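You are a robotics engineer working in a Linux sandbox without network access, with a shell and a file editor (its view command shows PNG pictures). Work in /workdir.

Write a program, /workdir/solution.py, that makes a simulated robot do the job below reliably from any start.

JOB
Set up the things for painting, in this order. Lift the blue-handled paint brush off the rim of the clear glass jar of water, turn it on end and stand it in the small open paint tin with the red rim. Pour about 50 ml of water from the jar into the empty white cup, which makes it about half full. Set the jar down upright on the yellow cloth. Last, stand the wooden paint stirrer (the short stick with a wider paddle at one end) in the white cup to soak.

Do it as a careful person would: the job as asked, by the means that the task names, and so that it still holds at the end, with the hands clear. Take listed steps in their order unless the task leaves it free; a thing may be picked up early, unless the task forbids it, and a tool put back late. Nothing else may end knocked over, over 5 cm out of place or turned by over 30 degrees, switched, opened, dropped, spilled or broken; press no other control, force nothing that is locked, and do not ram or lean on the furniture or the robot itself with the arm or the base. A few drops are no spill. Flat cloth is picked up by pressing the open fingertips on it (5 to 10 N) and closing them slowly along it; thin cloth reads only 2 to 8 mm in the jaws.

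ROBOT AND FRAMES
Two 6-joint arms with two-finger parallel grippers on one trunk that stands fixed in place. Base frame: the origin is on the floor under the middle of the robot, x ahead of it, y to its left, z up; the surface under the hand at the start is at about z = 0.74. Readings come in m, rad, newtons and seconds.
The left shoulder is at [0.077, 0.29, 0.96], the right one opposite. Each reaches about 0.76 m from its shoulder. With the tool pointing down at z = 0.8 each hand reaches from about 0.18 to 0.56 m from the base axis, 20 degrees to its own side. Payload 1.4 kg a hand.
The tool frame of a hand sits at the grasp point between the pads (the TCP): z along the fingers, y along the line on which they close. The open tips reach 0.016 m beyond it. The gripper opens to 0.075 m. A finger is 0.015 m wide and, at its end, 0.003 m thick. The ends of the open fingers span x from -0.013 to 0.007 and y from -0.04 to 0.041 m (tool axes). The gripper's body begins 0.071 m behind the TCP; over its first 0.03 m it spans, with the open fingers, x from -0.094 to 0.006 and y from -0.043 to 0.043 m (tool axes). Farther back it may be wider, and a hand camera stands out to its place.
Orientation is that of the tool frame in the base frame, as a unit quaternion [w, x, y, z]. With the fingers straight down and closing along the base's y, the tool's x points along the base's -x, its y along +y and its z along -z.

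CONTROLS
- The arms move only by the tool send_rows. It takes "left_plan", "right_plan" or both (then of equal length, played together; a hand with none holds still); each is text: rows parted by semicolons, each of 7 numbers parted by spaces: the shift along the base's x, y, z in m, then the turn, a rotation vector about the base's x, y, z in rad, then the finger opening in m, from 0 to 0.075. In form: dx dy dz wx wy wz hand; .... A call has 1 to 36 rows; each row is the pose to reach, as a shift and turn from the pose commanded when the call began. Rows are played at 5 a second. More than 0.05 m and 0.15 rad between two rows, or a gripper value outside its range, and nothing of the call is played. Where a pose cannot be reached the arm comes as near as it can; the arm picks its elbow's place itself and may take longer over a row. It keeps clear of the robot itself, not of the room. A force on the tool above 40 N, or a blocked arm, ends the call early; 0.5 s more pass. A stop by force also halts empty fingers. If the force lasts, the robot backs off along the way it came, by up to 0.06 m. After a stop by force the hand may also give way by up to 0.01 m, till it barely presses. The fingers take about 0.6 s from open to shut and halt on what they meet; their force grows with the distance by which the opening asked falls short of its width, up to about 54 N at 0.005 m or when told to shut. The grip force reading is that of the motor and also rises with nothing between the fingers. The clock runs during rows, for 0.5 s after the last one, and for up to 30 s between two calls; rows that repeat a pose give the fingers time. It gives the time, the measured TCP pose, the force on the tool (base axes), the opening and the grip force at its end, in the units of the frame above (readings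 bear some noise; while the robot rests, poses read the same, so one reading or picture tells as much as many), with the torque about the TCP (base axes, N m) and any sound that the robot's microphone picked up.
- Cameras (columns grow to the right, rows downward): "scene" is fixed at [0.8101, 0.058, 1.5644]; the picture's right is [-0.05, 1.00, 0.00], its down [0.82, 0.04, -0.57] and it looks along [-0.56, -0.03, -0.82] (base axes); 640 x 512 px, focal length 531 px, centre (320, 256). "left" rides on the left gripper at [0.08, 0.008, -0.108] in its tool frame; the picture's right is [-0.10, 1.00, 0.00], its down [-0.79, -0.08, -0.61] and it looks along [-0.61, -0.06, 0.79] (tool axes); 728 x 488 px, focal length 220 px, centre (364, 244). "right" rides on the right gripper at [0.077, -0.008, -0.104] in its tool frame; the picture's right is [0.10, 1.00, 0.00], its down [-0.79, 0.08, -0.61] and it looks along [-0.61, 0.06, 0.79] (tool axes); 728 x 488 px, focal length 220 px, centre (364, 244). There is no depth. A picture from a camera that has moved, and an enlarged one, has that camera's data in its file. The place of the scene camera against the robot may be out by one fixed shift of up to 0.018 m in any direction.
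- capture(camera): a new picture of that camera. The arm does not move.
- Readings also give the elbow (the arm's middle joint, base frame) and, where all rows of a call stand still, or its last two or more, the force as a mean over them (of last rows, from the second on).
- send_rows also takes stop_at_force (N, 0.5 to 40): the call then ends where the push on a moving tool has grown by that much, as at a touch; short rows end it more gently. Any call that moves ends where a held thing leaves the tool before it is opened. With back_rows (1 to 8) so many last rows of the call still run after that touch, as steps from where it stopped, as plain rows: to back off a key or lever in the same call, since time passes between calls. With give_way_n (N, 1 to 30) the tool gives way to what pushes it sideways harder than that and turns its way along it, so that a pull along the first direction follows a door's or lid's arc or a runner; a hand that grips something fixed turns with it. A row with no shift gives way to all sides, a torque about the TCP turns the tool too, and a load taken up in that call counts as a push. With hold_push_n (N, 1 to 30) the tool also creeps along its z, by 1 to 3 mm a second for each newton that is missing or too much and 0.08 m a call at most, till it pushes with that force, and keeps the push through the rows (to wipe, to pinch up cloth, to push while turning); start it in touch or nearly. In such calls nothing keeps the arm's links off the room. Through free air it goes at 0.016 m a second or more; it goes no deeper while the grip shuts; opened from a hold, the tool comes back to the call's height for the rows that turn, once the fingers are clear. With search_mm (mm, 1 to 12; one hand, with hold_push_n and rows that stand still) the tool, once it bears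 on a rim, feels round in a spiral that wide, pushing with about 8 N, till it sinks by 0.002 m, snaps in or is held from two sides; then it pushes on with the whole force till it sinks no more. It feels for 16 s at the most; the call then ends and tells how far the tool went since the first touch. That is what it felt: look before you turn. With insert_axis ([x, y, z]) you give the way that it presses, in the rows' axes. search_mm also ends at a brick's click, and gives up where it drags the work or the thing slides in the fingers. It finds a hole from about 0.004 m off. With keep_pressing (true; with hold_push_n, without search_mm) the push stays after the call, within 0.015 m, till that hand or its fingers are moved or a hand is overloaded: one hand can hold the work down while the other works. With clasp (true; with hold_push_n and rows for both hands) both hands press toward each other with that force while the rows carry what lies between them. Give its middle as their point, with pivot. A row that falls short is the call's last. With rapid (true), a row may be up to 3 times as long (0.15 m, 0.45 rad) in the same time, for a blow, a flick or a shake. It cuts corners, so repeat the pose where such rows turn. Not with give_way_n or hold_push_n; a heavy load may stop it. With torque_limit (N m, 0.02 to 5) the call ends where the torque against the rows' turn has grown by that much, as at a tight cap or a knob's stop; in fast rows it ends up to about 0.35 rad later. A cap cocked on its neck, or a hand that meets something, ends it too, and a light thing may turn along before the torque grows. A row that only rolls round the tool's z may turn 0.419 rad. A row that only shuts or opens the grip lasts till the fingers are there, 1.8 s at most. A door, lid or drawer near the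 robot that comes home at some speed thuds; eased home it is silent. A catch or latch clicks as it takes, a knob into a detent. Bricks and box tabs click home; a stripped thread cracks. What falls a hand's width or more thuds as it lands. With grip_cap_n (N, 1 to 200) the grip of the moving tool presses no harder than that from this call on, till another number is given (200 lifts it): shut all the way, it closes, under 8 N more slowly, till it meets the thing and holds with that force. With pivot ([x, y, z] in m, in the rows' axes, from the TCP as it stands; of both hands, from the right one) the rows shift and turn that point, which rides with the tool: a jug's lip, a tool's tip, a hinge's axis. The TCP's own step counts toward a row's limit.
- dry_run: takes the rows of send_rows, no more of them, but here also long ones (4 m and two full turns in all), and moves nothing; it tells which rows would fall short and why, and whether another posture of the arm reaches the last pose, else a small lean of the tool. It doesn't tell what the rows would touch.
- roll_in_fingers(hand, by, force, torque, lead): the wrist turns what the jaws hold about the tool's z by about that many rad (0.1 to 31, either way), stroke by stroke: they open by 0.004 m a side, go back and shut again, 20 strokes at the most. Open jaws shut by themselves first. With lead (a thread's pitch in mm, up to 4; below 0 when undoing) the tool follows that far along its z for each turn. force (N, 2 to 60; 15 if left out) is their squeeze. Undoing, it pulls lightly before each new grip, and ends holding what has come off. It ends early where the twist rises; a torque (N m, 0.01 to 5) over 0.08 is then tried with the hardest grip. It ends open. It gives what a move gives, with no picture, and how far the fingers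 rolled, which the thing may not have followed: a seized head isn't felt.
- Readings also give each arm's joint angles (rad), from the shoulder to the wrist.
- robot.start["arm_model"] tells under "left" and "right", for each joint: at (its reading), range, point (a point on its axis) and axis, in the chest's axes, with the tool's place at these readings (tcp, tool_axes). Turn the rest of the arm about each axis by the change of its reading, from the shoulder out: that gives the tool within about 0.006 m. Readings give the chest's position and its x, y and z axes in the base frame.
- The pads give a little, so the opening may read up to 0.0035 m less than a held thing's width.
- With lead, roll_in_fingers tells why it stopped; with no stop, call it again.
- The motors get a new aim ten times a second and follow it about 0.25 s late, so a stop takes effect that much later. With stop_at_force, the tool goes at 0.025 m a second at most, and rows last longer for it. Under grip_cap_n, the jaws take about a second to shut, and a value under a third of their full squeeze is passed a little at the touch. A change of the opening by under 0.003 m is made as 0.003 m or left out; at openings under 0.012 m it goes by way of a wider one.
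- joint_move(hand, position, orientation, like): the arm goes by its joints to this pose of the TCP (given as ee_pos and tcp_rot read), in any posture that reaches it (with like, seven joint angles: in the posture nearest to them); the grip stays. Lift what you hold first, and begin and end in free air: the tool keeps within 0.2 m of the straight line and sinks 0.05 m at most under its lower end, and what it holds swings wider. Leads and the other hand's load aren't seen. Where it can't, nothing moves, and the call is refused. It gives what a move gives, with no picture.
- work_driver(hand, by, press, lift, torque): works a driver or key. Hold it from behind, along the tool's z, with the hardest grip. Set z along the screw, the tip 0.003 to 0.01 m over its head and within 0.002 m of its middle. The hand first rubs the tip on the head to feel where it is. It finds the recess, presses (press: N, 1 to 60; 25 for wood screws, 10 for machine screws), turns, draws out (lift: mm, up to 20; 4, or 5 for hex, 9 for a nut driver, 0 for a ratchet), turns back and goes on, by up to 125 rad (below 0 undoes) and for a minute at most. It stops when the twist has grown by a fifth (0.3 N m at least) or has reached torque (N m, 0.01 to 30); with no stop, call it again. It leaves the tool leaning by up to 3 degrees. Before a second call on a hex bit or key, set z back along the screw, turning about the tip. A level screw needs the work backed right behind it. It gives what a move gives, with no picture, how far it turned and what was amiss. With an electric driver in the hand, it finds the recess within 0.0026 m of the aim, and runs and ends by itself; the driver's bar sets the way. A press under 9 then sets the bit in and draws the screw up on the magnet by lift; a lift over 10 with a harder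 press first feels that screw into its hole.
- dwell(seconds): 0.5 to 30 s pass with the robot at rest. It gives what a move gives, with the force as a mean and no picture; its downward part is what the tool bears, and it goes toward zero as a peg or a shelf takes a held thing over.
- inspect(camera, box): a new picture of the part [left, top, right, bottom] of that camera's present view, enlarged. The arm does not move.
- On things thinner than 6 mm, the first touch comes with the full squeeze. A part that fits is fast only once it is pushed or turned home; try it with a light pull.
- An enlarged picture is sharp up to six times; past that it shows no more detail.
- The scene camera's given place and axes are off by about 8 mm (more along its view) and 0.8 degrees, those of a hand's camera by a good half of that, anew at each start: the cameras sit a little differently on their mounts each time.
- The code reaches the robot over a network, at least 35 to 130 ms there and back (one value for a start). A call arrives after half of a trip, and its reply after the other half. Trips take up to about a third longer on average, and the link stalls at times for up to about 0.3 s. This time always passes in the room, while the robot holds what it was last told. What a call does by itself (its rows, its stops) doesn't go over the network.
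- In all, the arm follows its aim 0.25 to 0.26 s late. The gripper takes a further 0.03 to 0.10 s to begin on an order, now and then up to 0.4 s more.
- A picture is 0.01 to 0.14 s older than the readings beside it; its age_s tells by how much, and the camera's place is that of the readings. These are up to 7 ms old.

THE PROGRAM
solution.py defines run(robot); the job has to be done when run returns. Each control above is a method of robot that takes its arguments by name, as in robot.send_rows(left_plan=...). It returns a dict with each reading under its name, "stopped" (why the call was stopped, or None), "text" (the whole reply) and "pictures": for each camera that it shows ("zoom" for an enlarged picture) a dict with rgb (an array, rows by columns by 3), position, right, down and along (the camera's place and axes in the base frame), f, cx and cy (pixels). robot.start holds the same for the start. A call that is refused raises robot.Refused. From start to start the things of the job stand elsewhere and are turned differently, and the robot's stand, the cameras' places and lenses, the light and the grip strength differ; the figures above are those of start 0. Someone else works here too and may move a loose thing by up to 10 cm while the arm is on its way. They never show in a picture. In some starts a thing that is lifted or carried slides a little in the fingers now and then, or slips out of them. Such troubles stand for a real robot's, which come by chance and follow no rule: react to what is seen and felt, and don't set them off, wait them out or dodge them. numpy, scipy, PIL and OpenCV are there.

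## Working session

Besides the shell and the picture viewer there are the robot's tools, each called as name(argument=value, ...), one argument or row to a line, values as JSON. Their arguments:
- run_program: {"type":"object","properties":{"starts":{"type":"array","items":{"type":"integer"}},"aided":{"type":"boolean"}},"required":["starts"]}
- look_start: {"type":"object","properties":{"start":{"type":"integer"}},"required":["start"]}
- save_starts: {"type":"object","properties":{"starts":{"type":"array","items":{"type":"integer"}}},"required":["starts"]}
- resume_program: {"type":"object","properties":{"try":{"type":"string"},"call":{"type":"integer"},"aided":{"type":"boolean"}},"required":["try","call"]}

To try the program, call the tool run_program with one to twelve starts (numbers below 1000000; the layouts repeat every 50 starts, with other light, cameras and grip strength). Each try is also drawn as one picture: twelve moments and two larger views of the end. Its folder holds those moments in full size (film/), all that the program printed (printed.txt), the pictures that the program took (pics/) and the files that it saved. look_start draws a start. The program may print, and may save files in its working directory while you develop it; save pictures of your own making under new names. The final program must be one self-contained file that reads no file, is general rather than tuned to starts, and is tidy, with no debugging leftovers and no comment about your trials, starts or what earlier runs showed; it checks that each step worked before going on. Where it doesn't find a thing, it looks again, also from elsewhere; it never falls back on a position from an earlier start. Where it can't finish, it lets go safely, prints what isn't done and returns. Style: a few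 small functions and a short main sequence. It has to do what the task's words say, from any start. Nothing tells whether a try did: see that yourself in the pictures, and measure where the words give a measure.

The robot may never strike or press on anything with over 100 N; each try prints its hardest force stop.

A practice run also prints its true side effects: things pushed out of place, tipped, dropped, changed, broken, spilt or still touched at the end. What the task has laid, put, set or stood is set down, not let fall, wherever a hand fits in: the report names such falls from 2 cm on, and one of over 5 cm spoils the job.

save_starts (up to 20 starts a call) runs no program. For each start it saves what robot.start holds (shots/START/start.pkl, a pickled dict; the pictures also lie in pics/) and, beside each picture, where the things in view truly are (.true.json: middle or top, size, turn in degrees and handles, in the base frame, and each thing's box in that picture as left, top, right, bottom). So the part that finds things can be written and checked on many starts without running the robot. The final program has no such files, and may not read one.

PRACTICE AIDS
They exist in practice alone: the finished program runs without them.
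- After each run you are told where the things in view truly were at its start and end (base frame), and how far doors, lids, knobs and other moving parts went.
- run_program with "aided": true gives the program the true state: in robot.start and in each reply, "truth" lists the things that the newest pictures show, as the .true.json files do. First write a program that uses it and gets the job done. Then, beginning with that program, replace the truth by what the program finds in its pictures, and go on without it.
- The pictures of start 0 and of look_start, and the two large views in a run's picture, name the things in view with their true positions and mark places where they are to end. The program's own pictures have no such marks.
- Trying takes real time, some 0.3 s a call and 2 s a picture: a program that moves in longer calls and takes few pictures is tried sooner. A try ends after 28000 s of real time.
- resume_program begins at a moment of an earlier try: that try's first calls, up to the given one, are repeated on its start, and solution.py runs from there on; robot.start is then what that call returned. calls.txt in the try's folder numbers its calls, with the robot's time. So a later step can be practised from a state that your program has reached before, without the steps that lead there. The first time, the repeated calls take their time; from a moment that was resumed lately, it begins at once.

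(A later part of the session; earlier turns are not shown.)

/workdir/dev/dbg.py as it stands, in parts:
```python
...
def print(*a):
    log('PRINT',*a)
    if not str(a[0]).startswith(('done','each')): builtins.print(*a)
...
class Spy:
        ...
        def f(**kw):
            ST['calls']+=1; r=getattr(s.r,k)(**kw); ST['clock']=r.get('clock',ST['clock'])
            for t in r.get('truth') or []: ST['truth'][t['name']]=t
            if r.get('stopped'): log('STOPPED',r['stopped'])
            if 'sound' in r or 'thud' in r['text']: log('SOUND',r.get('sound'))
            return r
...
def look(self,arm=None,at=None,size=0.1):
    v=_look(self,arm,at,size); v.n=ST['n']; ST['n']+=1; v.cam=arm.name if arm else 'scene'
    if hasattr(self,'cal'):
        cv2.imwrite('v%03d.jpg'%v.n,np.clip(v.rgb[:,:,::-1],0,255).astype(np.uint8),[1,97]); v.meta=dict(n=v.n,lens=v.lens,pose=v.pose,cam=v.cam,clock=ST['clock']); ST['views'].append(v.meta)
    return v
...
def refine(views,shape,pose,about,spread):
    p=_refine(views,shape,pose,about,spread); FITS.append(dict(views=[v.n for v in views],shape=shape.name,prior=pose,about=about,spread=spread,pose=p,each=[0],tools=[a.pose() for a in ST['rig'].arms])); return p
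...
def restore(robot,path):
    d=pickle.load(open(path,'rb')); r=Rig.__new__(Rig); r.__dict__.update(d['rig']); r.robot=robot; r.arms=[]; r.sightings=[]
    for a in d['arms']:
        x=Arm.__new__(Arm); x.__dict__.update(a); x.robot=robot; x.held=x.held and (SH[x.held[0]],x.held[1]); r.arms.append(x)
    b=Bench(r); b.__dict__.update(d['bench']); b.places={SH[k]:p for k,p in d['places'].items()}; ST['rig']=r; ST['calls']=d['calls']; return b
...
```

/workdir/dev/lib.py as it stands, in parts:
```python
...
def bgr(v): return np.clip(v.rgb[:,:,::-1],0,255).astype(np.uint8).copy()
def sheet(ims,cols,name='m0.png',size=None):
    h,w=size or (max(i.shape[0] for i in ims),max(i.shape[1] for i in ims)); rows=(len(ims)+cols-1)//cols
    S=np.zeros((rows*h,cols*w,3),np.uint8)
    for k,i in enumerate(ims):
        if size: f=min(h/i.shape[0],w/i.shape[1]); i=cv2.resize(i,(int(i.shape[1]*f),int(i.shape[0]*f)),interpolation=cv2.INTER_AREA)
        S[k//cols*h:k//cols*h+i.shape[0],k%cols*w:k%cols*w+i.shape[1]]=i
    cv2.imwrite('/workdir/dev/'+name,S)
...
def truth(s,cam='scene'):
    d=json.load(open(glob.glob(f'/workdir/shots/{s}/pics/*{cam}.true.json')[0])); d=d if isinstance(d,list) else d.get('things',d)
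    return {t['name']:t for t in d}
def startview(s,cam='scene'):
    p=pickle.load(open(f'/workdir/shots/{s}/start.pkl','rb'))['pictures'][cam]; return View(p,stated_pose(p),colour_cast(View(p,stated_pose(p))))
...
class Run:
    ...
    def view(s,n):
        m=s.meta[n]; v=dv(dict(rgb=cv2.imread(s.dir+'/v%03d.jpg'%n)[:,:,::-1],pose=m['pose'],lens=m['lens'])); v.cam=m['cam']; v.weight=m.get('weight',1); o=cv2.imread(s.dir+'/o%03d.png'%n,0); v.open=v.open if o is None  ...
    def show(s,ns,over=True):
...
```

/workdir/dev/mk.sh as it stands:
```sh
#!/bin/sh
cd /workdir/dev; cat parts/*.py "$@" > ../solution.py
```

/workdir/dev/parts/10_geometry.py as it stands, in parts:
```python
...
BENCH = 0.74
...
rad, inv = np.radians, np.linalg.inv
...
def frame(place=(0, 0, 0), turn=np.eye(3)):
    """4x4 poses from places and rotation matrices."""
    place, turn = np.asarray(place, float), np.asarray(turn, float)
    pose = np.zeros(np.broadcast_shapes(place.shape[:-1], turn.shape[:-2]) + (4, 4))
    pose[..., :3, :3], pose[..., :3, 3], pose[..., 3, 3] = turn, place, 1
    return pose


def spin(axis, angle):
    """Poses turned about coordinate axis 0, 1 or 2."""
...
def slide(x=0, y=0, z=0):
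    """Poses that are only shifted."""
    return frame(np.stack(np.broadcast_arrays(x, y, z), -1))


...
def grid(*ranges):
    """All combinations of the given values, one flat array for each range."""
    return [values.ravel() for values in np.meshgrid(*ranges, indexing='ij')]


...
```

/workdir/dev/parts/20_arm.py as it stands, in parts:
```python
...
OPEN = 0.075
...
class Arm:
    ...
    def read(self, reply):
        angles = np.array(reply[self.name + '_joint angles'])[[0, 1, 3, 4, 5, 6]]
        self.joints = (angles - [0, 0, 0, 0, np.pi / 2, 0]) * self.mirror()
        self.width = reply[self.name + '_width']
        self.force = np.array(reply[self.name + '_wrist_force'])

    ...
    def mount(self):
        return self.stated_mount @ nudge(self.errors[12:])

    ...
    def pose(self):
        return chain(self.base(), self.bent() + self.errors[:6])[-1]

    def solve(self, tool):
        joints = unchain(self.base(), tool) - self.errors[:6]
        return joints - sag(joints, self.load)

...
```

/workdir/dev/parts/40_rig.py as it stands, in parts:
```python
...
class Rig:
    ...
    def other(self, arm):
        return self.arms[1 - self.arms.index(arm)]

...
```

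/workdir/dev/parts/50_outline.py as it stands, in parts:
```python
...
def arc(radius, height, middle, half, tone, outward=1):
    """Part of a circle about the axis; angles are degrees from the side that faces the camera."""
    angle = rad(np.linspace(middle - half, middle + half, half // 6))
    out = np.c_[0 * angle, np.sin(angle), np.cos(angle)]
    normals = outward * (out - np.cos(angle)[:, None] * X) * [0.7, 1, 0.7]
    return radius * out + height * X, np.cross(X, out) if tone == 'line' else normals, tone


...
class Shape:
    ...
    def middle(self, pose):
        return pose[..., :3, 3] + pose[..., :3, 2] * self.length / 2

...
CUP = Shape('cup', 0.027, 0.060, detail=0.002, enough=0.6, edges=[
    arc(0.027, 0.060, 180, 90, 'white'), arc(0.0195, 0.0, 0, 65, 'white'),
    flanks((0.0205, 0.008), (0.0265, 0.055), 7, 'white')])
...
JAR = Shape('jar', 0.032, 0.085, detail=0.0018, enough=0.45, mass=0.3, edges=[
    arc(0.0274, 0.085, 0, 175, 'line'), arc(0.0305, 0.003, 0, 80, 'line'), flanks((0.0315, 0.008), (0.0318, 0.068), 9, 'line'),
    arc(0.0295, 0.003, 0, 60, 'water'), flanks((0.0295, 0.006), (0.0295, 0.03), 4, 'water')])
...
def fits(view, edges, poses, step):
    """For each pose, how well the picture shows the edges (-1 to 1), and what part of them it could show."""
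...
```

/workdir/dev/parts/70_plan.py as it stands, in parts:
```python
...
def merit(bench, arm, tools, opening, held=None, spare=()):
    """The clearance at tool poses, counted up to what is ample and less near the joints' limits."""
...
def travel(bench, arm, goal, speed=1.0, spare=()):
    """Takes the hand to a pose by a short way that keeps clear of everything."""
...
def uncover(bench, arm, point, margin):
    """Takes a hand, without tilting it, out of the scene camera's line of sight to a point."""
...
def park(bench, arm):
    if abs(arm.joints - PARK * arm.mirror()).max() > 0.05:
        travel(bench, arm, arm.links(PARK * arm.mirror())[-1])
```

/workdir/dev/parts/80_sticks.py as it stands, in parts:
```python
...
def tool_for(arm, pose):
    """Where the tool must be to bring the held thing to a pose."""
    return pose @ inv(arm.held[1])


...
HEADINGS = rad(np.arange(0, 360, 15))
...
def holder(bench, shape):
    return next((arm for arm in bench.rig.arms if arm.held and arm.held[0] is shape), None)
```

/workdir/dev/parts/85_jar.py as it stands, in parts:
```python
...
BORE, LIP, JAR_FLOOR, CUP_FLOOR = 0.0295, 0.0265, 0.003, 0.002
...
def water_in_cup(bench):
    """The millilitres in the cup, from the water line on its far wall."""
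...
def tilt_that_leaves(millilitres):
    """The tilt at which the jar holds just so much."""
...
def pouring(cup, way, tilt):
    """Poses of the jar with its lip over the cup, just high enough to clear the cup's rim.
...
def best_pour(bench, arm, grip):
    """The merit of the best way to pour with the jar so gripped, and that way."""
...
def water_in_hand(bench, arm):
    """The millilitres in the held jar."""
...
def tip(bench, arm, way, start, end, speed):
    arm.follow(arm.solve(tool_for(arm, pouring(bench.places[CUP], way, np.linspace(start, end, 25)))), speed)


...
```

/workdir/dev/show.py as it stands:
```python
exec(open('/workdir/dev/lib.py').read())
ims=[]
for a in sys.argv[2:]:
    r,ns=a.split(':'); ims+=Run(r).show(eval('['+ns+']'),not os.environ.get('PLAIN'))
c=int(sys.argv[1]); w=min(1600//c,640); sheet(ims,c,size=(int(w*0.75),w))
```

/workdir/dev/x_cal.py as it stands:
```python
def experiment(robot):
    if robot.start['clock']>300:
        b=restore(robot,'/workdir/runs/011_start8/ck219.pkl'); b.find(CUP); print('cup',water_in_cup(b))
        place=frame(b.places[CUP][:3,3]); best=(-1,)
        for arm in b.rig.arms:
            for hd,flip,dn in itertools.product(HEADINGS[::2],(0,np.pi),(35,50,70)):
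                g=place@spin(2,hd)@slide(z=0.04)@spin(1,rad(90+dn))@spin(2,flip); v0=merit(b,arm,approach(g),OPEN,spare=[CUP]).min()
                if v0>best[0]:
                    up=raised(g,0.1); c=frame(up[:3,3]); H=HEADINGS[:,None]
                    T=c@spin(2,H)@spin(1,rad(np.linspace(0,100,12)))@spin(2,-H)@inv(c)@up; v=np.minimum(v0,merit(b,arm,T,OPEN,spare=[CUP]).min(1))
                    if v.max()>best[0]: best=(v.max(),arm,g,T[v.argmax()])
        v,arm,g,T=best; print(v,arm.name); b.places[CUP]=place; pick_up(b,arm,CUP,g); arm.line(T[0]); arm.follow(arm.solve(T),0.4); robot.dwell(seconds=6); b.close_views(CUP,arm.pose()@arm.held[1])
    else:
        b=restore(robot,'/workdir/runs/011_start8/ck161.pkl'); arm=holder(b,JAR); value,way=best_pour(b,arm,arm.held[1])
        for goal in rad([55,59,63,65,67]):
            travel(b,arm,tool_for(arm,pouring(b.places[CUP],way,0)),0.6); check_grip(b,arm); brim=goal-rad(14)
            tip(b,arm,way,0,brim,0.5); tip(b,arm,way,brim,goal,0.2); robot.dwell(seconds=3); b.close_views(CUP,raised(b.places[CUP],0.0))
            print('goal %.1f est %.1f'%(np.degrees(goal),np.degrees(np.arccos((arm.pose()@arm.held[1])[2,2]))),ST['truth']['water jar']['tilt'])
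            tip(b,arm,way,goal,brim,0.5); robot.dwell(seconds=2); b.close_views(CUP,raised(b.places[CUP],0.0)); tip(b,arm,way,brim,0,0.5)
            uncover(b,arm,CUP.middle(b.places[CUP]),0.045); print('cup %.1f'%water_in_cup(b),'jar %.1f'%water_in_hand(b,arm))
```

resume_program(
  try="011_start8",
  call=219,
  aided=true,
)

```text
start 8: the program ran to its end; ended at 329 s after 20 calls; force stops 0; side effects: none; picture: runs/013_start8/film.png
truly, at the start (base frame, m): paint brush middle [0.456, 0.121, 0.83], turned -90.0 degrees; paint pot middle [0.393, 0.256, 0.763], turned -140.0 degrees; water jar middle [0.455, 0.12, 0.782], turned -90.0 degrees; mixing cup middle [0.459, 0.035, 0.77], turned 131.0 degrees; yellow duster middle [0.673, 0.156, 0.74], its own corners [[0.573, 0.26, 0.741], [0.567, 0.062, 0.741], [0.766, 0.056, 0.742], [0.772, 0.253, 0.741]], 100% lying open; paint stirrer middle [0.373, -0.167, 0.744], turned -19.0 degrees; model skip middle [0.58, 0.005, 0.763], turned 0.0 degrees; spare wheel middle [0.57, -0.245, 0.751], turned -90.0 degrees
truly, at the end (base frame, m): paint brush middle [0.404, 0.277, 0.823], turned -117.0 degrees; paint pot middle [0.393, 0.256, 0.763], turned -140.0 degrees; water jar middle [0.667, 0.148, 0.783], turned 2.0 degrees; mixing cup middle [0.46, 0.033, 0.77], turned 131.0 degrees; yellow duster middle [0.673, 0.156, 0.74], its own corners [[0.573, 0.26, 0.741], [0.567, 0.062, 0.741], [0.766, 0.056, 0.742], [0.772, 0.253, 0.741]], 100% lying open; paint stirrer middle [0.373, -0.167, 0.744], turned -19.0 degrees; stray screw middle [0.532, -0.057, 0.742], turned -106.0 degrees; model skip middle [0.58, 0.005, 0.763], turned 0.0 degrees; model timber middle [0.66, -0.075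, 0.747], turned -104.0 degrees; model timber middle [0.635, -0.138, 0.747], turned -85.0 degrees; near cab door middle [0.275, -0.545, 0.899], turned to 0.0 degrees (shut 0.0, open 80.0); cup of nuts middle [0.705, 0.015, 0.77], turned -90.0 degrees; model timber middle [0.65, -0.16, 0.747], turned -86.0 degrees; spare wheel middle [0.57, -0.245, 0.751], turned -90.0 degrees; far cab door middle [0.449, -0.545, 0.899], turned to 0.0 degrees (shut 0.0, open 80.0); model truck middle [0.362, -0.757, 0.885], turned -90.0 degrees
truly, parts that move: near cab door turns from 0 (shut) to 80 (open) degrees: 0 at the start, 0 to 0 on the way, 0 at the end; far cab door turns from 0 (shut) to 80 (open) degrees: 0 at the start, 0 to 0 on the way, 0 at the end; truck front wheels turns from 0 (shut) to 360 (open) degrees: -0 at the start, -0 to -0 on the way, -0 at the end
cup level 36.8 score 0.74 v3
cup 45.70147109238532
0.025 left
^^^^
  File "solution.py", line 1397, in g
    t=time.time(); r=f(*a,**k); log(name,'#%d'%ST.get('calls',0),res(r,*a),'(%.0fs)'%(time.time()-t)); return r
                     ~^^^^^^^^
  File "solution.py", line 956, in pick_up
    raise Retry(f'the fingers missed the {shape.name}')
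<run_path>.Retry: the fingers missed the cup
```

resume_program(
  try="011_start8",
  call=161,
  aided=true,
)

```text
start 8: the program ran to its end; ended at 421 s after 135 calls; force stops 0; side effects: spilled 13 ml or g; water jar is still touched; something was spilt; picture: runs/014_start8/film.png
truly, at the start (base frame, m): paint brush middle [0.456, 0.121, 0.83], turned -90.0 degrees; paint pot middle [0.393, 0.256, 0.763], turned -140.0 degrees; water jar middle [0.455, 0.12, 0.782], turned -90.0 degrees; mixing cup middle [0.459, 0.035, 0.77], turned 131.0 degrees; yellow duster middle [0.673, 0.156, 0.74], its own corners [[0.573, 0.26, 0.741], [0.567, 0.062, 0.741], [0.766, 0.056, 0.742], [0.772, 0.253, 0.741]], 100% lying open; paint stirrer middle [0.373, -0.167, 0.744], turned -19.0 degrees; model skip middle [0.58, 0.005, 0.763], turned 0.0 degrees; spare wheel middle [0.57, -0.245, 0.751], turned -90.0 degrees
truly, at the end (base frame, m): paint brush middle [0.404, 0.278, 0.822], turned -116.0 degrees; paint pot middle [0.393, 0.256, 0.763], turned -140.0 degrees; water jar middle [0.427, 0.063, 0.911], turned -104.0 degrees; mixing cup middle [0.459, 0.035, 0.77], turned 131.0 degrees; yellow duster middle [0.673, 0.156, 0.74], its own corners [[0.573, 0.26, 0.741], [0.567, 0.062, 0.741], [0.766, 0.056, 0.742], [0.772, 0.253, 0.741]], 100% lying open; paint stirrer middle [0.373, -0.167, 0.744], turned -19.0 degrees; model skip middle [0.58, 0.005, 0.763], turned 0.0 degrees; near cab door middle [0.275, -0.545, 0.899], turned to 0.0 degrees (shut 0.0, open 80.0); cup of nuts middle [0.705, 0.015, 0.77], turned -90.0 degrees; model timber middle [0.66, -0.075, 0.747], turned -104.0 degrees; model timber middle [0.635, -0.138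, 0.747], turned -85.0 degrees; far cab door middle [0.449, -0.545, 0.899], turned to 0.0 degrees (shut 0.0, open 80.0); stray screw middle [0.53, 0.355, 0.742], turned -35.0 degrees; model timber middle [0.65, -0.16, 0.747], turned -86.0 degrees; model truck middle [0.362, -0.757, 0.885], turned -90.0 degrees; spare wheel middle [0.57, -0.245, 0.751], turned -90.0 degrees
truly, parts that move: near cab door turns from 0 (shut) to 80 (open) degrees: 0 at the start, 0 to 0 on the way, 0 at the end; far cab door turns from 0 (shut) to 80 (open) degrees: 0 at the start, 0 to 0 on the way, 0 at the end; truck front wheels turns from 0 (shut) to 360 (open) degrees: -0 at the start, -0 to -0 on the way, -0 at the end
goal 55.0 est 54.3 55
cup level 12.5 score 0.41 v9
cup 11.8 jar 129.0
goal 59.0 est 58.2 59
cup level 12.8 score 0.41 v27
cup 12.1 jar 113.2
goal 63.0 est 62.6 63
cup level 13.0 score 0.41 v45
cup 12.4 jar 96.8
goal 65.0 est 64.2 65
cup level 26.3 score 0.85 v63
cup 29.8 jar 84.8
goal 67.0 est 66.4 67
cup level 31.0 score 0.88 v81
cup 36.8 jar 78.2
```

```bash
cd /workdir/dev; grep -E "travel|each" ../runs/014_start8/log.txt | cut -c1-120 | head -8; PLAIN=1 python show.py 5 '014_start8:9,27,45,63,81,23,41,59,77,26,22,40,58,76,44'
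```

```text
231 travel #162 ('left', ([-21.4, 54.4, 53.7, 76.4, 38.5, 96.8])) (6s)
259 travel #178 ('left', ([-24.4, 38.8, 68.4, 73.9, 37.2, 91.2])) (6s)
263 PRINT each [('scene', 15, (43.7)), ('left', 16, (128.5)), ('right', 17, (129.0))]
267 travel #189 ('left', ([-21.6, 54.3, 52.2, 77.9, 38.2, 96.8])) (4s)
297 travel #205 ('left', ([-24.1, 39.4, 67.2, 75.9, 36.7, 92.4])) (6s)
301 PRINT each [('scene', 33, (45.9)), ('left', 34, (112.1)), ('right', 35, (109.9))]
306 travel #216 ('left', ([-21.3, 54.3, 52.6, 78. , 38.7, 96.5])) (5s)
336 travel #232 ('left', ([-24.3, 38.6, 68.5, 74.4, 37.2, 91.4])) (8s)
```

View /workdir/dev/m0.png

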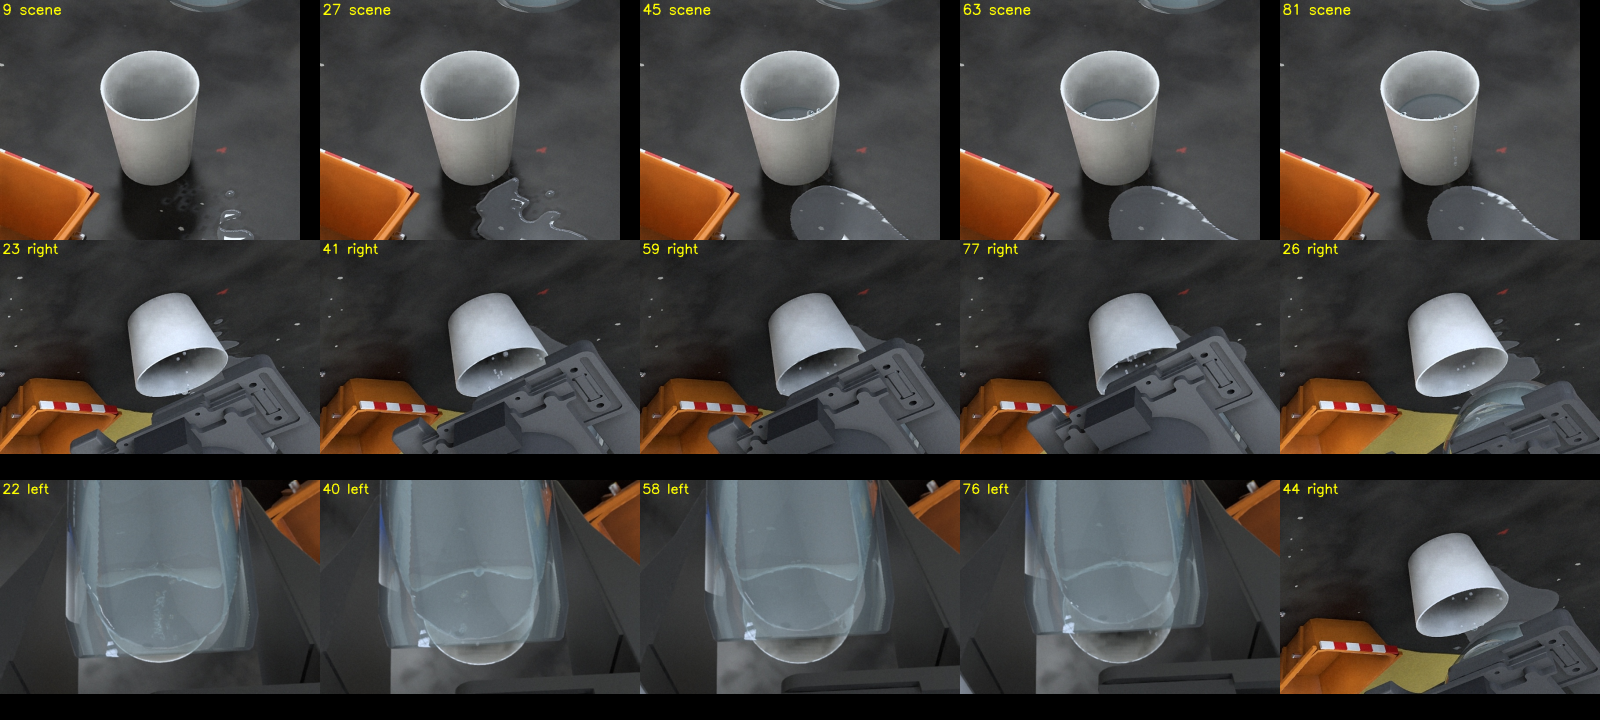

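```bash
cd /workdir/dev; cat > w3.py <<'E'
exec(open('/workdir/dev/lib.py').read())
out=[]
for s in range(40):
    v=startview(s); t=truth(s)['water jar']; p=frame(t['centre'][:2]+[BENCH]); p=refine([v],JAR,p,p,np.array([.025,.025,0,0,0,0]))
    H=np.arange(0.035,0.075,0.0005); sc=fits(v,[arc(BORE,0,0,175,'line')],p@slide(z=H),0.0012)[0]; out.append('%d:%.0f(%.0f)'%(s,H[sc.argmax()]*1e3,sc.max()*10))
print(' '.join(out))
for ml in (160,140,130,110,90,80,70): print(ml,'%.1f'%np.degrees(tilt_that_leaves(ml)),end='; ')
E
python w3.py
cat > x_side.py <<'E'


def side_view(b,arm,way):
    free=b.rig.other(arm); at=b.places[CUP][:3,3]+0.07*Z; keep=arm.joints.copy()
    az,el,dist,roll,aim=grid(way[0]+rad([70,80,90,100,110,-70,-80,-90,-100,-110]),rad([5,15,25,35]),[.16,.2,.25,.3],HEADINGS[::2],rad([-35,0,35]))
    cams=frame(at)@spin(2,az)@spin(1,-np.pi/2-el)@slide(z=-dist)@spin(2,roll)@spin(0,aim); T=cams@inv(free.mount()); v=np.ones(len(T))
    for t in (0,0.6,1.2):
        arm.joints=arm.solve(tool_for(arm,pouring(b.places[CUP],way,t))); v=np.minimum(v,merit(b,free,T,OPEN))
    arm.joints=keep; v=np.where(v>0.012,1-abs(np.cos(az-way[0]))-el-dist,-9); k=v.argmax(); print('side',v[k],np.degrees([az[k]-way[0],el[k]]),dist[k]); travel(b,free,T[k]); return free,at
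def experiment(robot):
    b=restore(robot,'/workdir/runs/011_start8/ck161.pkl'); arm=holder(b,JAR); value,way=best_pour(b,arm,arm.held[1])
    travel(b,arm,tool_for(arm,pouring(b.places[CUP],way,0)),0.6); free,at=side_view(b,arm,way); goal=rad(66); brim=rad(44)
    tip(b,arm,way,0,brim,0.5); robot.dwell(seconds=1); tip(b,arm,way,brim,goal,0.55)
    for k in range(12):
        b.rig.look(free,at,0.1); print('each',ST['n']-1,ST['clock']); time.sleep(0.1 if k<6 else 0.4)
    tip(b,arm,way,goal,brim,1.0)
    for k in range(3): b.rig.look(free,at,0.1); time.sleep(0.5)
    tip(b,arm,way,brim,0,0.5); park(b,free)
    uncover(b,arm,CUP.middle(b.places[CUP]),0.045); print('cup %.1f'%water_in_cup(b),'jar %.1f'%water_in_hand(b,arm))
E
./mk.sh dbg.py x_side.py
```

```text
0:60(6) 1:54(6) 2:51(5) 3:50(6) 4:52(8) 5:53(6) 6:72(5) 7:47(8) 8:52(6) 9:49(7) 10:50(7) 11:47(6) 12:53(7) 13:38(6) 14:48(5) 15:50(6) 16:54(7) 17:52(6) 18:49(6) 19:52(5) 20:53(5) 21:51(7) 22:50(7) 23:50(6) 24:35(6) 25:51(5) 26:55(7) 27:52(7) 28:55(7) 29:50(7) 30:57(5) 31:52(7) 32:51(6) 33:50(5) 34:48(5) 35:75(6) 36:50(7) 37:53(4) 38:51(7) 39:55(5)
160 41.0; 140 48.9; 130 52.1; 110 57.4; 90 62.2; 80 64.7; 70 67.2; 
```

resume_program(
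  try="011_start8",
  call=161,
)

```text
start 8: the program ran to its end; ended at 275 s after 34 calls; force stops 0; side effects: water jar is still touched; picture: runs/015_start8/film.png
truly, at the start (base frame, m): paint brush middle [0.456, 0.121, 0.83], turned -90.0 degrees; paint pot middle [0.393, 0.256, 0.763], turned -140.0 degrees; water jar middle [0.455, 0.12, 0.782], turned -90.0 degrees; mixing cup middle [0.459, 0.035, 0.77], turned 131.0 degrees; yellow duster middle [0.673, 0.156, 0.74], its own corners [[0.573, 0.26, 0.741], [0.567, 0.062, 0.741], [0.766, 0.056, 0.742], [0.772, 0.253, 0.741]], 100% lying open; paint stirrer middle [0.373, -0.167, 0.744], turned -19.0 degrees; model skip middle [0.58, 0.005, 0.763], turned 0.0 degrees; spare wheel middle [0.57, -0.245, 0.751], turned -90.0 degrees
truly, at the end (base frame, m): paint brush middle [0.404, 0.277, 0.823], turned -117.0 degrees; paint pot middle [0.393, 0.256, 0.763], turned -140.0 degrees; water jar middle [0.425, 0.101, 0.865], turned -104.0 degrees; mixing cup middle [0.459, 0.035, 0.77], turned 131.0 degrees; yellow duster middle [0.673, 0.156, 0.74], its own corners [[0.573, 0.26, 0.741], [0.567, 0.062, 0.741], [0.766, 0.056, 0.742], [0.772, 0.253, 0.741]], 100% lying open; paint stirrer middle [0.373, -0.167, 0.744], turned -19.0 degrees; model skip middle [0.58, 0.005, 0.763], turned 0.0 degrees; near cab door middle [0.275, -0.545, 0.899], turned to 0.0 degrees (shut 0.0, open 80.0); stray screw middle [0.53, 0.355, 0.742], turned -35.0 degrees; cup of nuts middle [0.705, 0.015, 0.77], turned -90.0 degrees; model timber middle [0.66, -0.075, 0.747], turned -104.0 degrees; model timber middle [0.635, -0.138, 0.747], turned -85.0 degrees; far cab door middle [0.449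, -0.545, 0.899], turned to 0.0 degrees (shut 0.0, open 80.0); model timber middle [0.65, -0.16, 0.747], turned -86.0 degrees; model truck middle [0.362, -0.757, 0.885], turned -90.0 degrees; spare wheel middle [0.57, -0.245, 0.751], turned -90.0 degrees
truly, parts that move: near cab door turns from 0 (shut) to 80 (open) degrees: 0 at the start, 0 to 0 on the way, 0 at the end; far cab door turns from 0 (shut) to 80 (open) degrees: 0 at the start, 0 to 0 on the way, 0 at the end; truck front wheels turns from 0 (shut) to 360 (open) degrees: -0 at the start, -0 to -0 on the way, -0 at the end
side 0.6627335374002834 [-90.   5.] 0.25
cup level 34.0 score 0.92 v15
cup 41.4 jar 84.8
```

```bash
cd /workdir/dev; grep each ../runs/015_start8/log.txt | cut -c1-60 | tr '\n' ' '; cat > w4.py <<'E'
exec(open('/workdir/dev/lib.py').read())
R=Run(sys.argv[1]); ims=[]
for n in eval(sys.argv[2]):
    v=R.view(n); im=bgr(v); up=v.pose[:3,:2].T@Z; ang=np.degrees(np.arctan2(up[0],-up[1])); h,w=im.shape[:2]
    im=cv2.warpAffine(im,cv2.getRotationMatrix2D((w/2,h/2),ang,1),(w,h))[int(h*.12):int(h*.88),w//2-int(h*.45):w//2+int(h*.45)]; cv2.putText(im,str(n),(5,30),0,1,(0,255,255),2); ims.append(im)
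sheet(ims,4,size=(338,400))
E
python w4.py 015_start8 '[0,2,4,6,8,10,11,12]'
```

```text
246 PRINT each 0 245.8 246 PRINT each 1 245.8 246 PRINT each 2 245.8 246 PRINT each 3 245.8 246 PRINT each 4 245.8 246 PRINT each 5 245.8 246 PRINT each 6 245.8 246 PRINT each 7 245.8 246 PRINT each 8 245.8 246 PRINT each 9 245.8 246 PRINT each 10 245.8 246 PRINT each 11 245.8 272 PRINT each [('scene', 21, (86.9)), ('left', 22, (82.6)), [ WARN:0@0.462] global loadsave.cpp:275 findDecoder imread_('/workdir/runs/015_start8/o000.png'): can't open/read file: check file path/integrity
[ WARN:0@0.484] global loadsave.cpp:275 findDecoder imread_('/workdir/runs/015_start8/o002.png'): can't open/read file: check file path/integrity
[ WARN:0@0.503] global loadsave.cpp:275 findDecoder imread_('/workdir/runs/015_start8/o004.png'): can't open/read file: check file path/integrity
[ WARN:0@0.516] global loadsave.cpp:275 findDecoder imread_('/workdir/runs/015_start8/o006.png'): can't open/read file: check file path/integrity
[ WARN:0@0.536] global loadsave.cpp:275 findDecoder imread_('/workdir/runs/015_start8/o008.png'): can't open/read file: check file path/integrity
[ WARN:0@0.552] global loadsave.cpp:275 findDecoder imread_('/workdir/runs/015_start8/o010.png'): can't open/read file: check file path/integrity
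[ WARN:0@0.566] global loadsave.cpp:275 findDecoder imread_('/workdir/runs/015_start8/o011.png'): can't open/read file: check file path/integrity
[ WARN:0@0.583] global loadsave.cpp:275 findDecoder imread_('/workdir/runs/015_start8/o012.png'): can't open/read file: check file path/integrity
```

View /workdir/dev/m0.png

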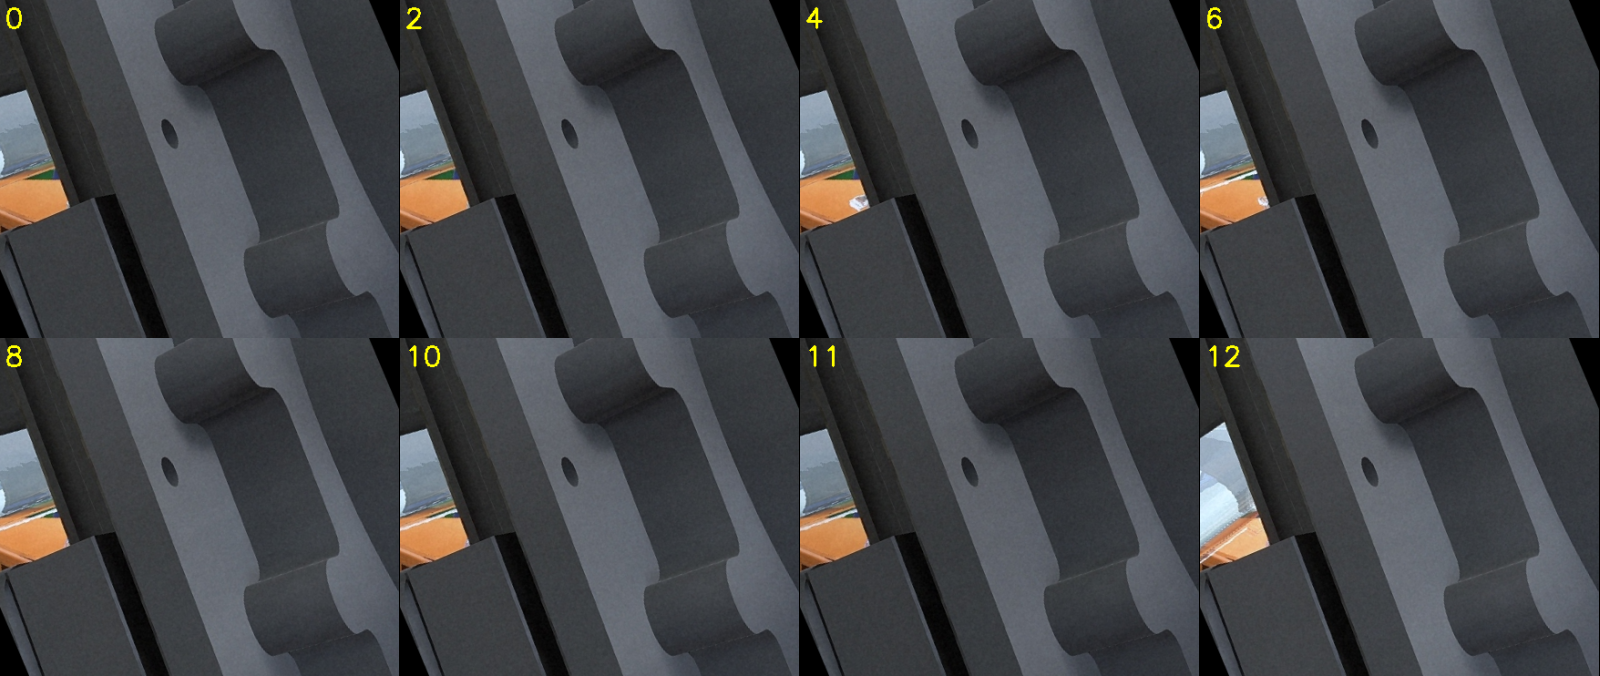

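```bash
cd /workdir/dev; sed -i 's/rad(\[-35,0,35\])/rad([-38,-25])/; s/print(.each.,ST\[.n.\]-1,ST\[.clock.\]); //' x_side.py; sed -i "s#o=cv2.imread(s.dir+'/o%03d.png'%n,0);#o=cv2.imread(s.dir+'/o%03d.png'%n,0) if os.path.exists(s.dir+'/o%03d.png'%n) else None;#" lib.py; ./mk.sh dbg.py x_side.py
```

```text
(no output)
```

resume_program(
  try="011_start8",
  call=161,
)

```text
start 8: the program ran to its end; ended at 251 s after 18 calls; force stops 0; side effects: water jar tipped; water jar is still touched; picture: runs/016_start8/film.png
truly, at the start (base frame, m): paint brush middle [0.456, 0.121, 0.83], turned -90.0 degrees; paint pot middle [0.393, 0.256, 0.763], turned -140.0 degrees; water jar middle [0.455, 0.12, 0.782], turned -90.0 degrees; mixing cup middle [0.459, 0.035, 0.77], turned 131.0 degrees; yellow duster middle [0.673, 0.156, 0.74], its own corners [[0.573, 0.26, 0.741], [0.567, 0.062, 0.741], [0.766, 0.056, 0.742], [0.772, 0.253, 0.741]], 100% lying open; paint stirrer middle [0.373, -0.167, 0.744], turned -19.0 degrees; model skip middle [0.58, 0.005, 0.763], turned 0.0 degrees; spare wheel middle [0.57, -0.245, 0.751], turned -90.0 degrees
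truly, at the end (base frame, m): paint brush middle [0.404, 0.277, 0.823], turned -117.0 degrees; paint pot middle [0.393, 0.256, 0.763], turned -140.0 degrees; water jar middle [0.488, 0.074, 0.832], turned -89.0 degrees; mixing cup middle [0.459, 0.035, 0.77], turned 131.0 degrees; yellow duster middle [0.673, 0.156, 0.74], its own corners [[0.573, 0.26, 0.741], [0.567, 0.062, 0.741], [0.766, 0.056, 0.742], [0.772, 0.253, 0.741]], 100% lying open; paint stirrer middle [0.373, -0.167, 0.744], turned -19.0 degrees; model skip middle [0.58, 0.005, 0.763], turned 0.0 degrees; cup of nuts middle [0.705, 0.015, 0.77], turned -90.0 degrees; model timber middle [0.66, -0.075, 0.747], turned -104.0 degrees; model timber middle [0.635, -0.138, 0.747], turned -85.0 degrees; stray screw middle [0.53, 0.355, 0.742], turned -35.0 degrees; model timber middle [0.65, -0.16, 0.747], turned -86.0 degrees; orange battery middle [0.81, 0.09, 0.75], turned -96.0 degrees; spare wheel middle [0.57, -0.245, 0.751], turned -90.0 degrees; purple battery middle [0.82, 0.03, 0.75], turned -81.0 degrees; tail light board middle [0.825, 0.17, 0.747], turned -90.0 degrees
truly, parts that move: near cab door turns from 0 (shut) to 80 (open) degrees: 0 at the start, 0 to 0 on the way, 0 at the end; far cab door turns from 0 (shut) to 80 (open) degrees: 0 at the start, 0 to 0 on the way, 0 at the end
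side 0.4107133940746146 [-70.   5.] 0.16
linspace(start, end, 25)))), speed)
    ~~~~~~~~~~^^^^^^^^^^^^^^^^^^^^^^^^^^^^^^^^^^^^^^^^^^^^^^^^^^^^^^^^^^^^^^^^^^^^^^^^^^^^^^^^^^^^^^^^^^^^^^^
  File "solution.py", line 243, in follow
    raise Retry(f'the {self.name} arm was held up ({stopped or "it fell short"})')
<run_path>.Retry: the left arm was held up (it fell short)
```

```bash
cd /workdir/dev; python w4.py 016_start8 '[0,2,4,6,8,10,11,12]'
```

```text
Traceback (most recent call last):
  File "/workdir/dev/w4.py", line 4, in <module>
    v=R.view(n); im=bgr(v); up=v.pose[:3,:2].T@Z; ang=np.degrees(np.arctan2(up[0],-up[1])); h,w=im.shape[:2]
  File "<string>", line 33, in view
KeyError: 12
```

View /workdir/dev/m0.png

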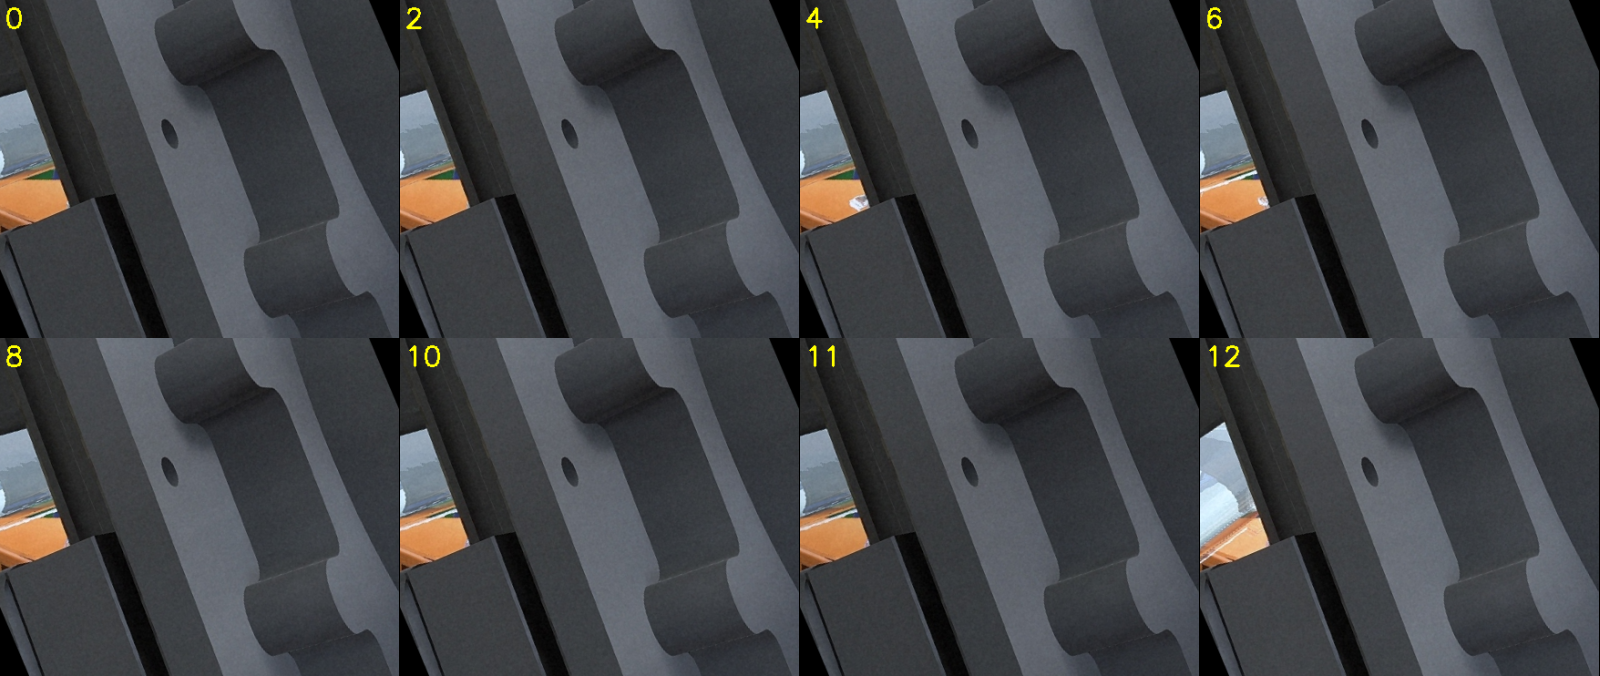

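```bash
cd /workdir/dev; rm m0.png; tail -3 ../runs/016_start8/calls.txt | cut -c1-200; python w4.py 016_start8 '[0,2,3,4,5,6,8,11]'
```

```text
177 249.2 s inspect
178 249.8 s inspect
179 251.1 s send_rows
```

View /workdir/dev/m0.png

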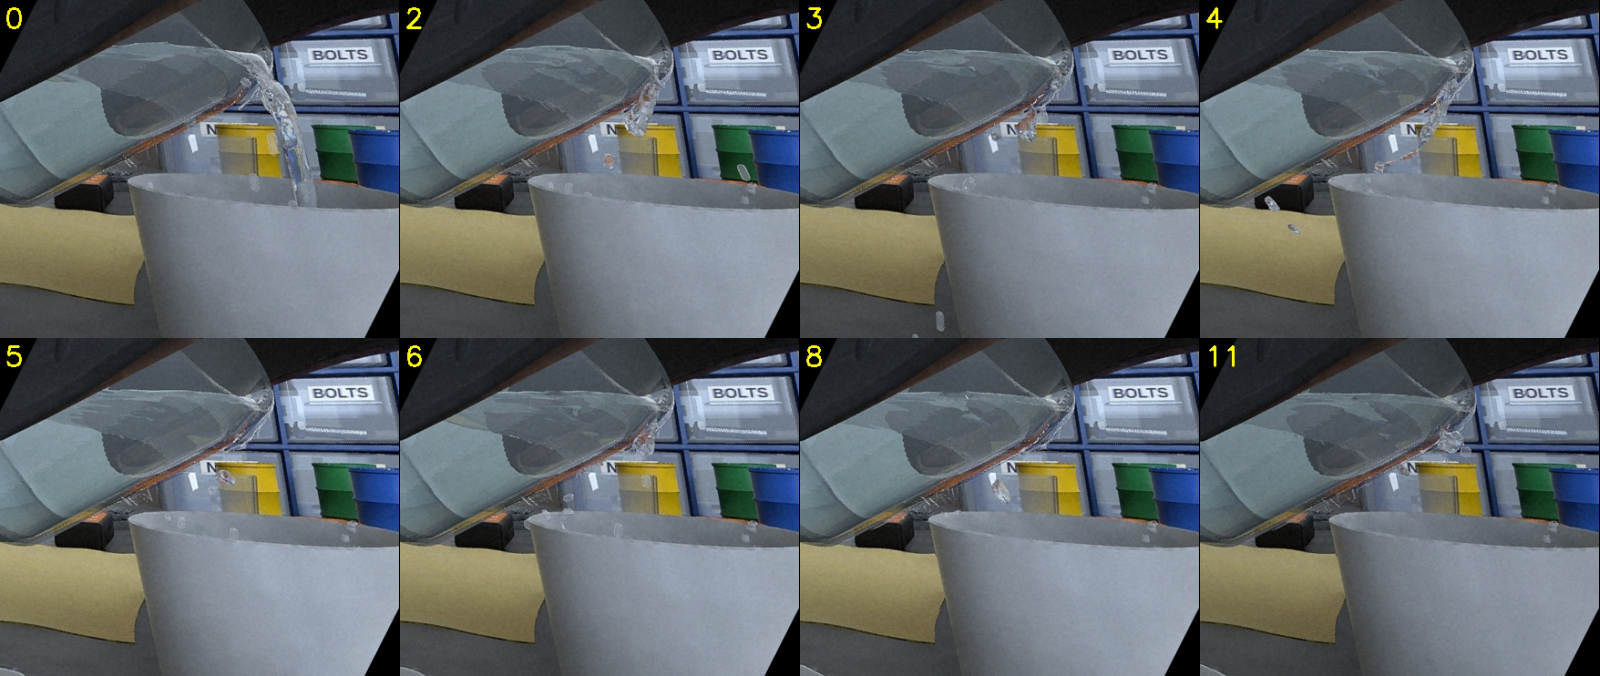

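```bash
cd /workdir/dev; sed -i "s/b.find(CUP); print('cup'/CUP.least_width=0.02; b.find(CUP); print('cup'/" x_cal.py; ./mk.sh dbg.py x_cal.py
```

```text
(no output)
```

resume_program(
  try="011_start8",
  call=219,
)

```text
start 8: the program ran to its end; ended at 349 s after 27 calls; force stops 0; side effects: mixing cup tipped; spilled 51 ml or g; mixing cup was pushed out of place; mixing cup is still touched; something was spilt; picture: runs/017_start8/film.png
truly, at the start (base frame, m): paint brush middle [0.456, 0.121, 0.83], turned -90.0 degrees; paint pot middle [0.393, 0.256, 0.763], turned -140.0 degrees; water jar middle [0.455, 0.12, 0.782], turned -90.0 degrees; mixing cup middle [0.459, 0.035, 0.77], turned 131.0 degrees; yellow duster middle [0.673, 0.156, 0.74], its own corners [[0.573, 0.26, 0.741], [0.567, 0.062, 0.741], [0.766, 0.056, 0.742], [0.772, 0.253, 0.741]], 100% lying open; paint stirrer middle [0.373, -0.167, 0.744], turned -19.0 degrees; model skip middle [0.58, 0.005, 0.763], turned 0.0 degrees; spare wheel middle [0.57, -0.245, 0.751], turned -90.0 degrees
truly, at the end (base frame, m): paint brush middle [0.404, 0.277, 0.823], turned -117.0 degrees; paint pot middle [0.393, 0.256, 0.763], turned -140.0 degrees; water jar middle [0.667, 0.148, 0.783], turned 2.0 degrees; mixing cup middle [0.462, 0.025, 0.885], turned 155.0 degrees; yellow duster middle [0.673, 0.156, 0.74], its own corners [[0.573, 0.26, 0.741], [0.567, 0.062, 0.741], [0.766, 0.056, 0.742], [0.772, 0.253, 0.741]], 100% lying open; paint stirrer middle [0.373, -0.167, 0.744], turned -19.0 degrees; model skip middle [0.58, 0.005, 0.763], turned 0.0 degrees; stray screw middle [0.532, -0.057, 0.742], turned -106.0 degrees; model timber middle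 [0.66, -0.075, 0.747], turned -104.0 degrees; cup of nuts middle [0.705, 0.015, 0.77], turned -90.0 degrees; model timber middle [0.635, -0.138, 0.747], turned -85.0 degrees; near cab door middle [0.275, -0.545, 0.899], turned to 0.0 degrees (shut 0.0, open 80.0); model timber middle [0.65, -0.16, 0.747], turned -86.0 degrees; spare wheel middle [0.57, -0.245, 0.751], turned -90.0 degrees; far cab door middle [0.449, -0.545, 0.899], turned to 0.0 degrees (shut 0.0, open 80.0); orange battery middle [0.81, 0.09, 0.75], turned -96.0 degrees
truly, parts that move: near cab door turns from 0 (shut) to 80 (open) degrees: 0 at the start, 0 to 0 on the way, 0 at the end; far cab door turns from 0 (shut) to 80 (open) degrees: 0 at the start, 0 to 0 on the way, 0 at the end; truck front wheels turns from 0 (shut) to 360 (open) degrees: -0 at the start, -0 to -0 on the way, -0 at the end
cup level 36.8 score 0.74 v3
cup 45.70147109238532
0.025 left
```

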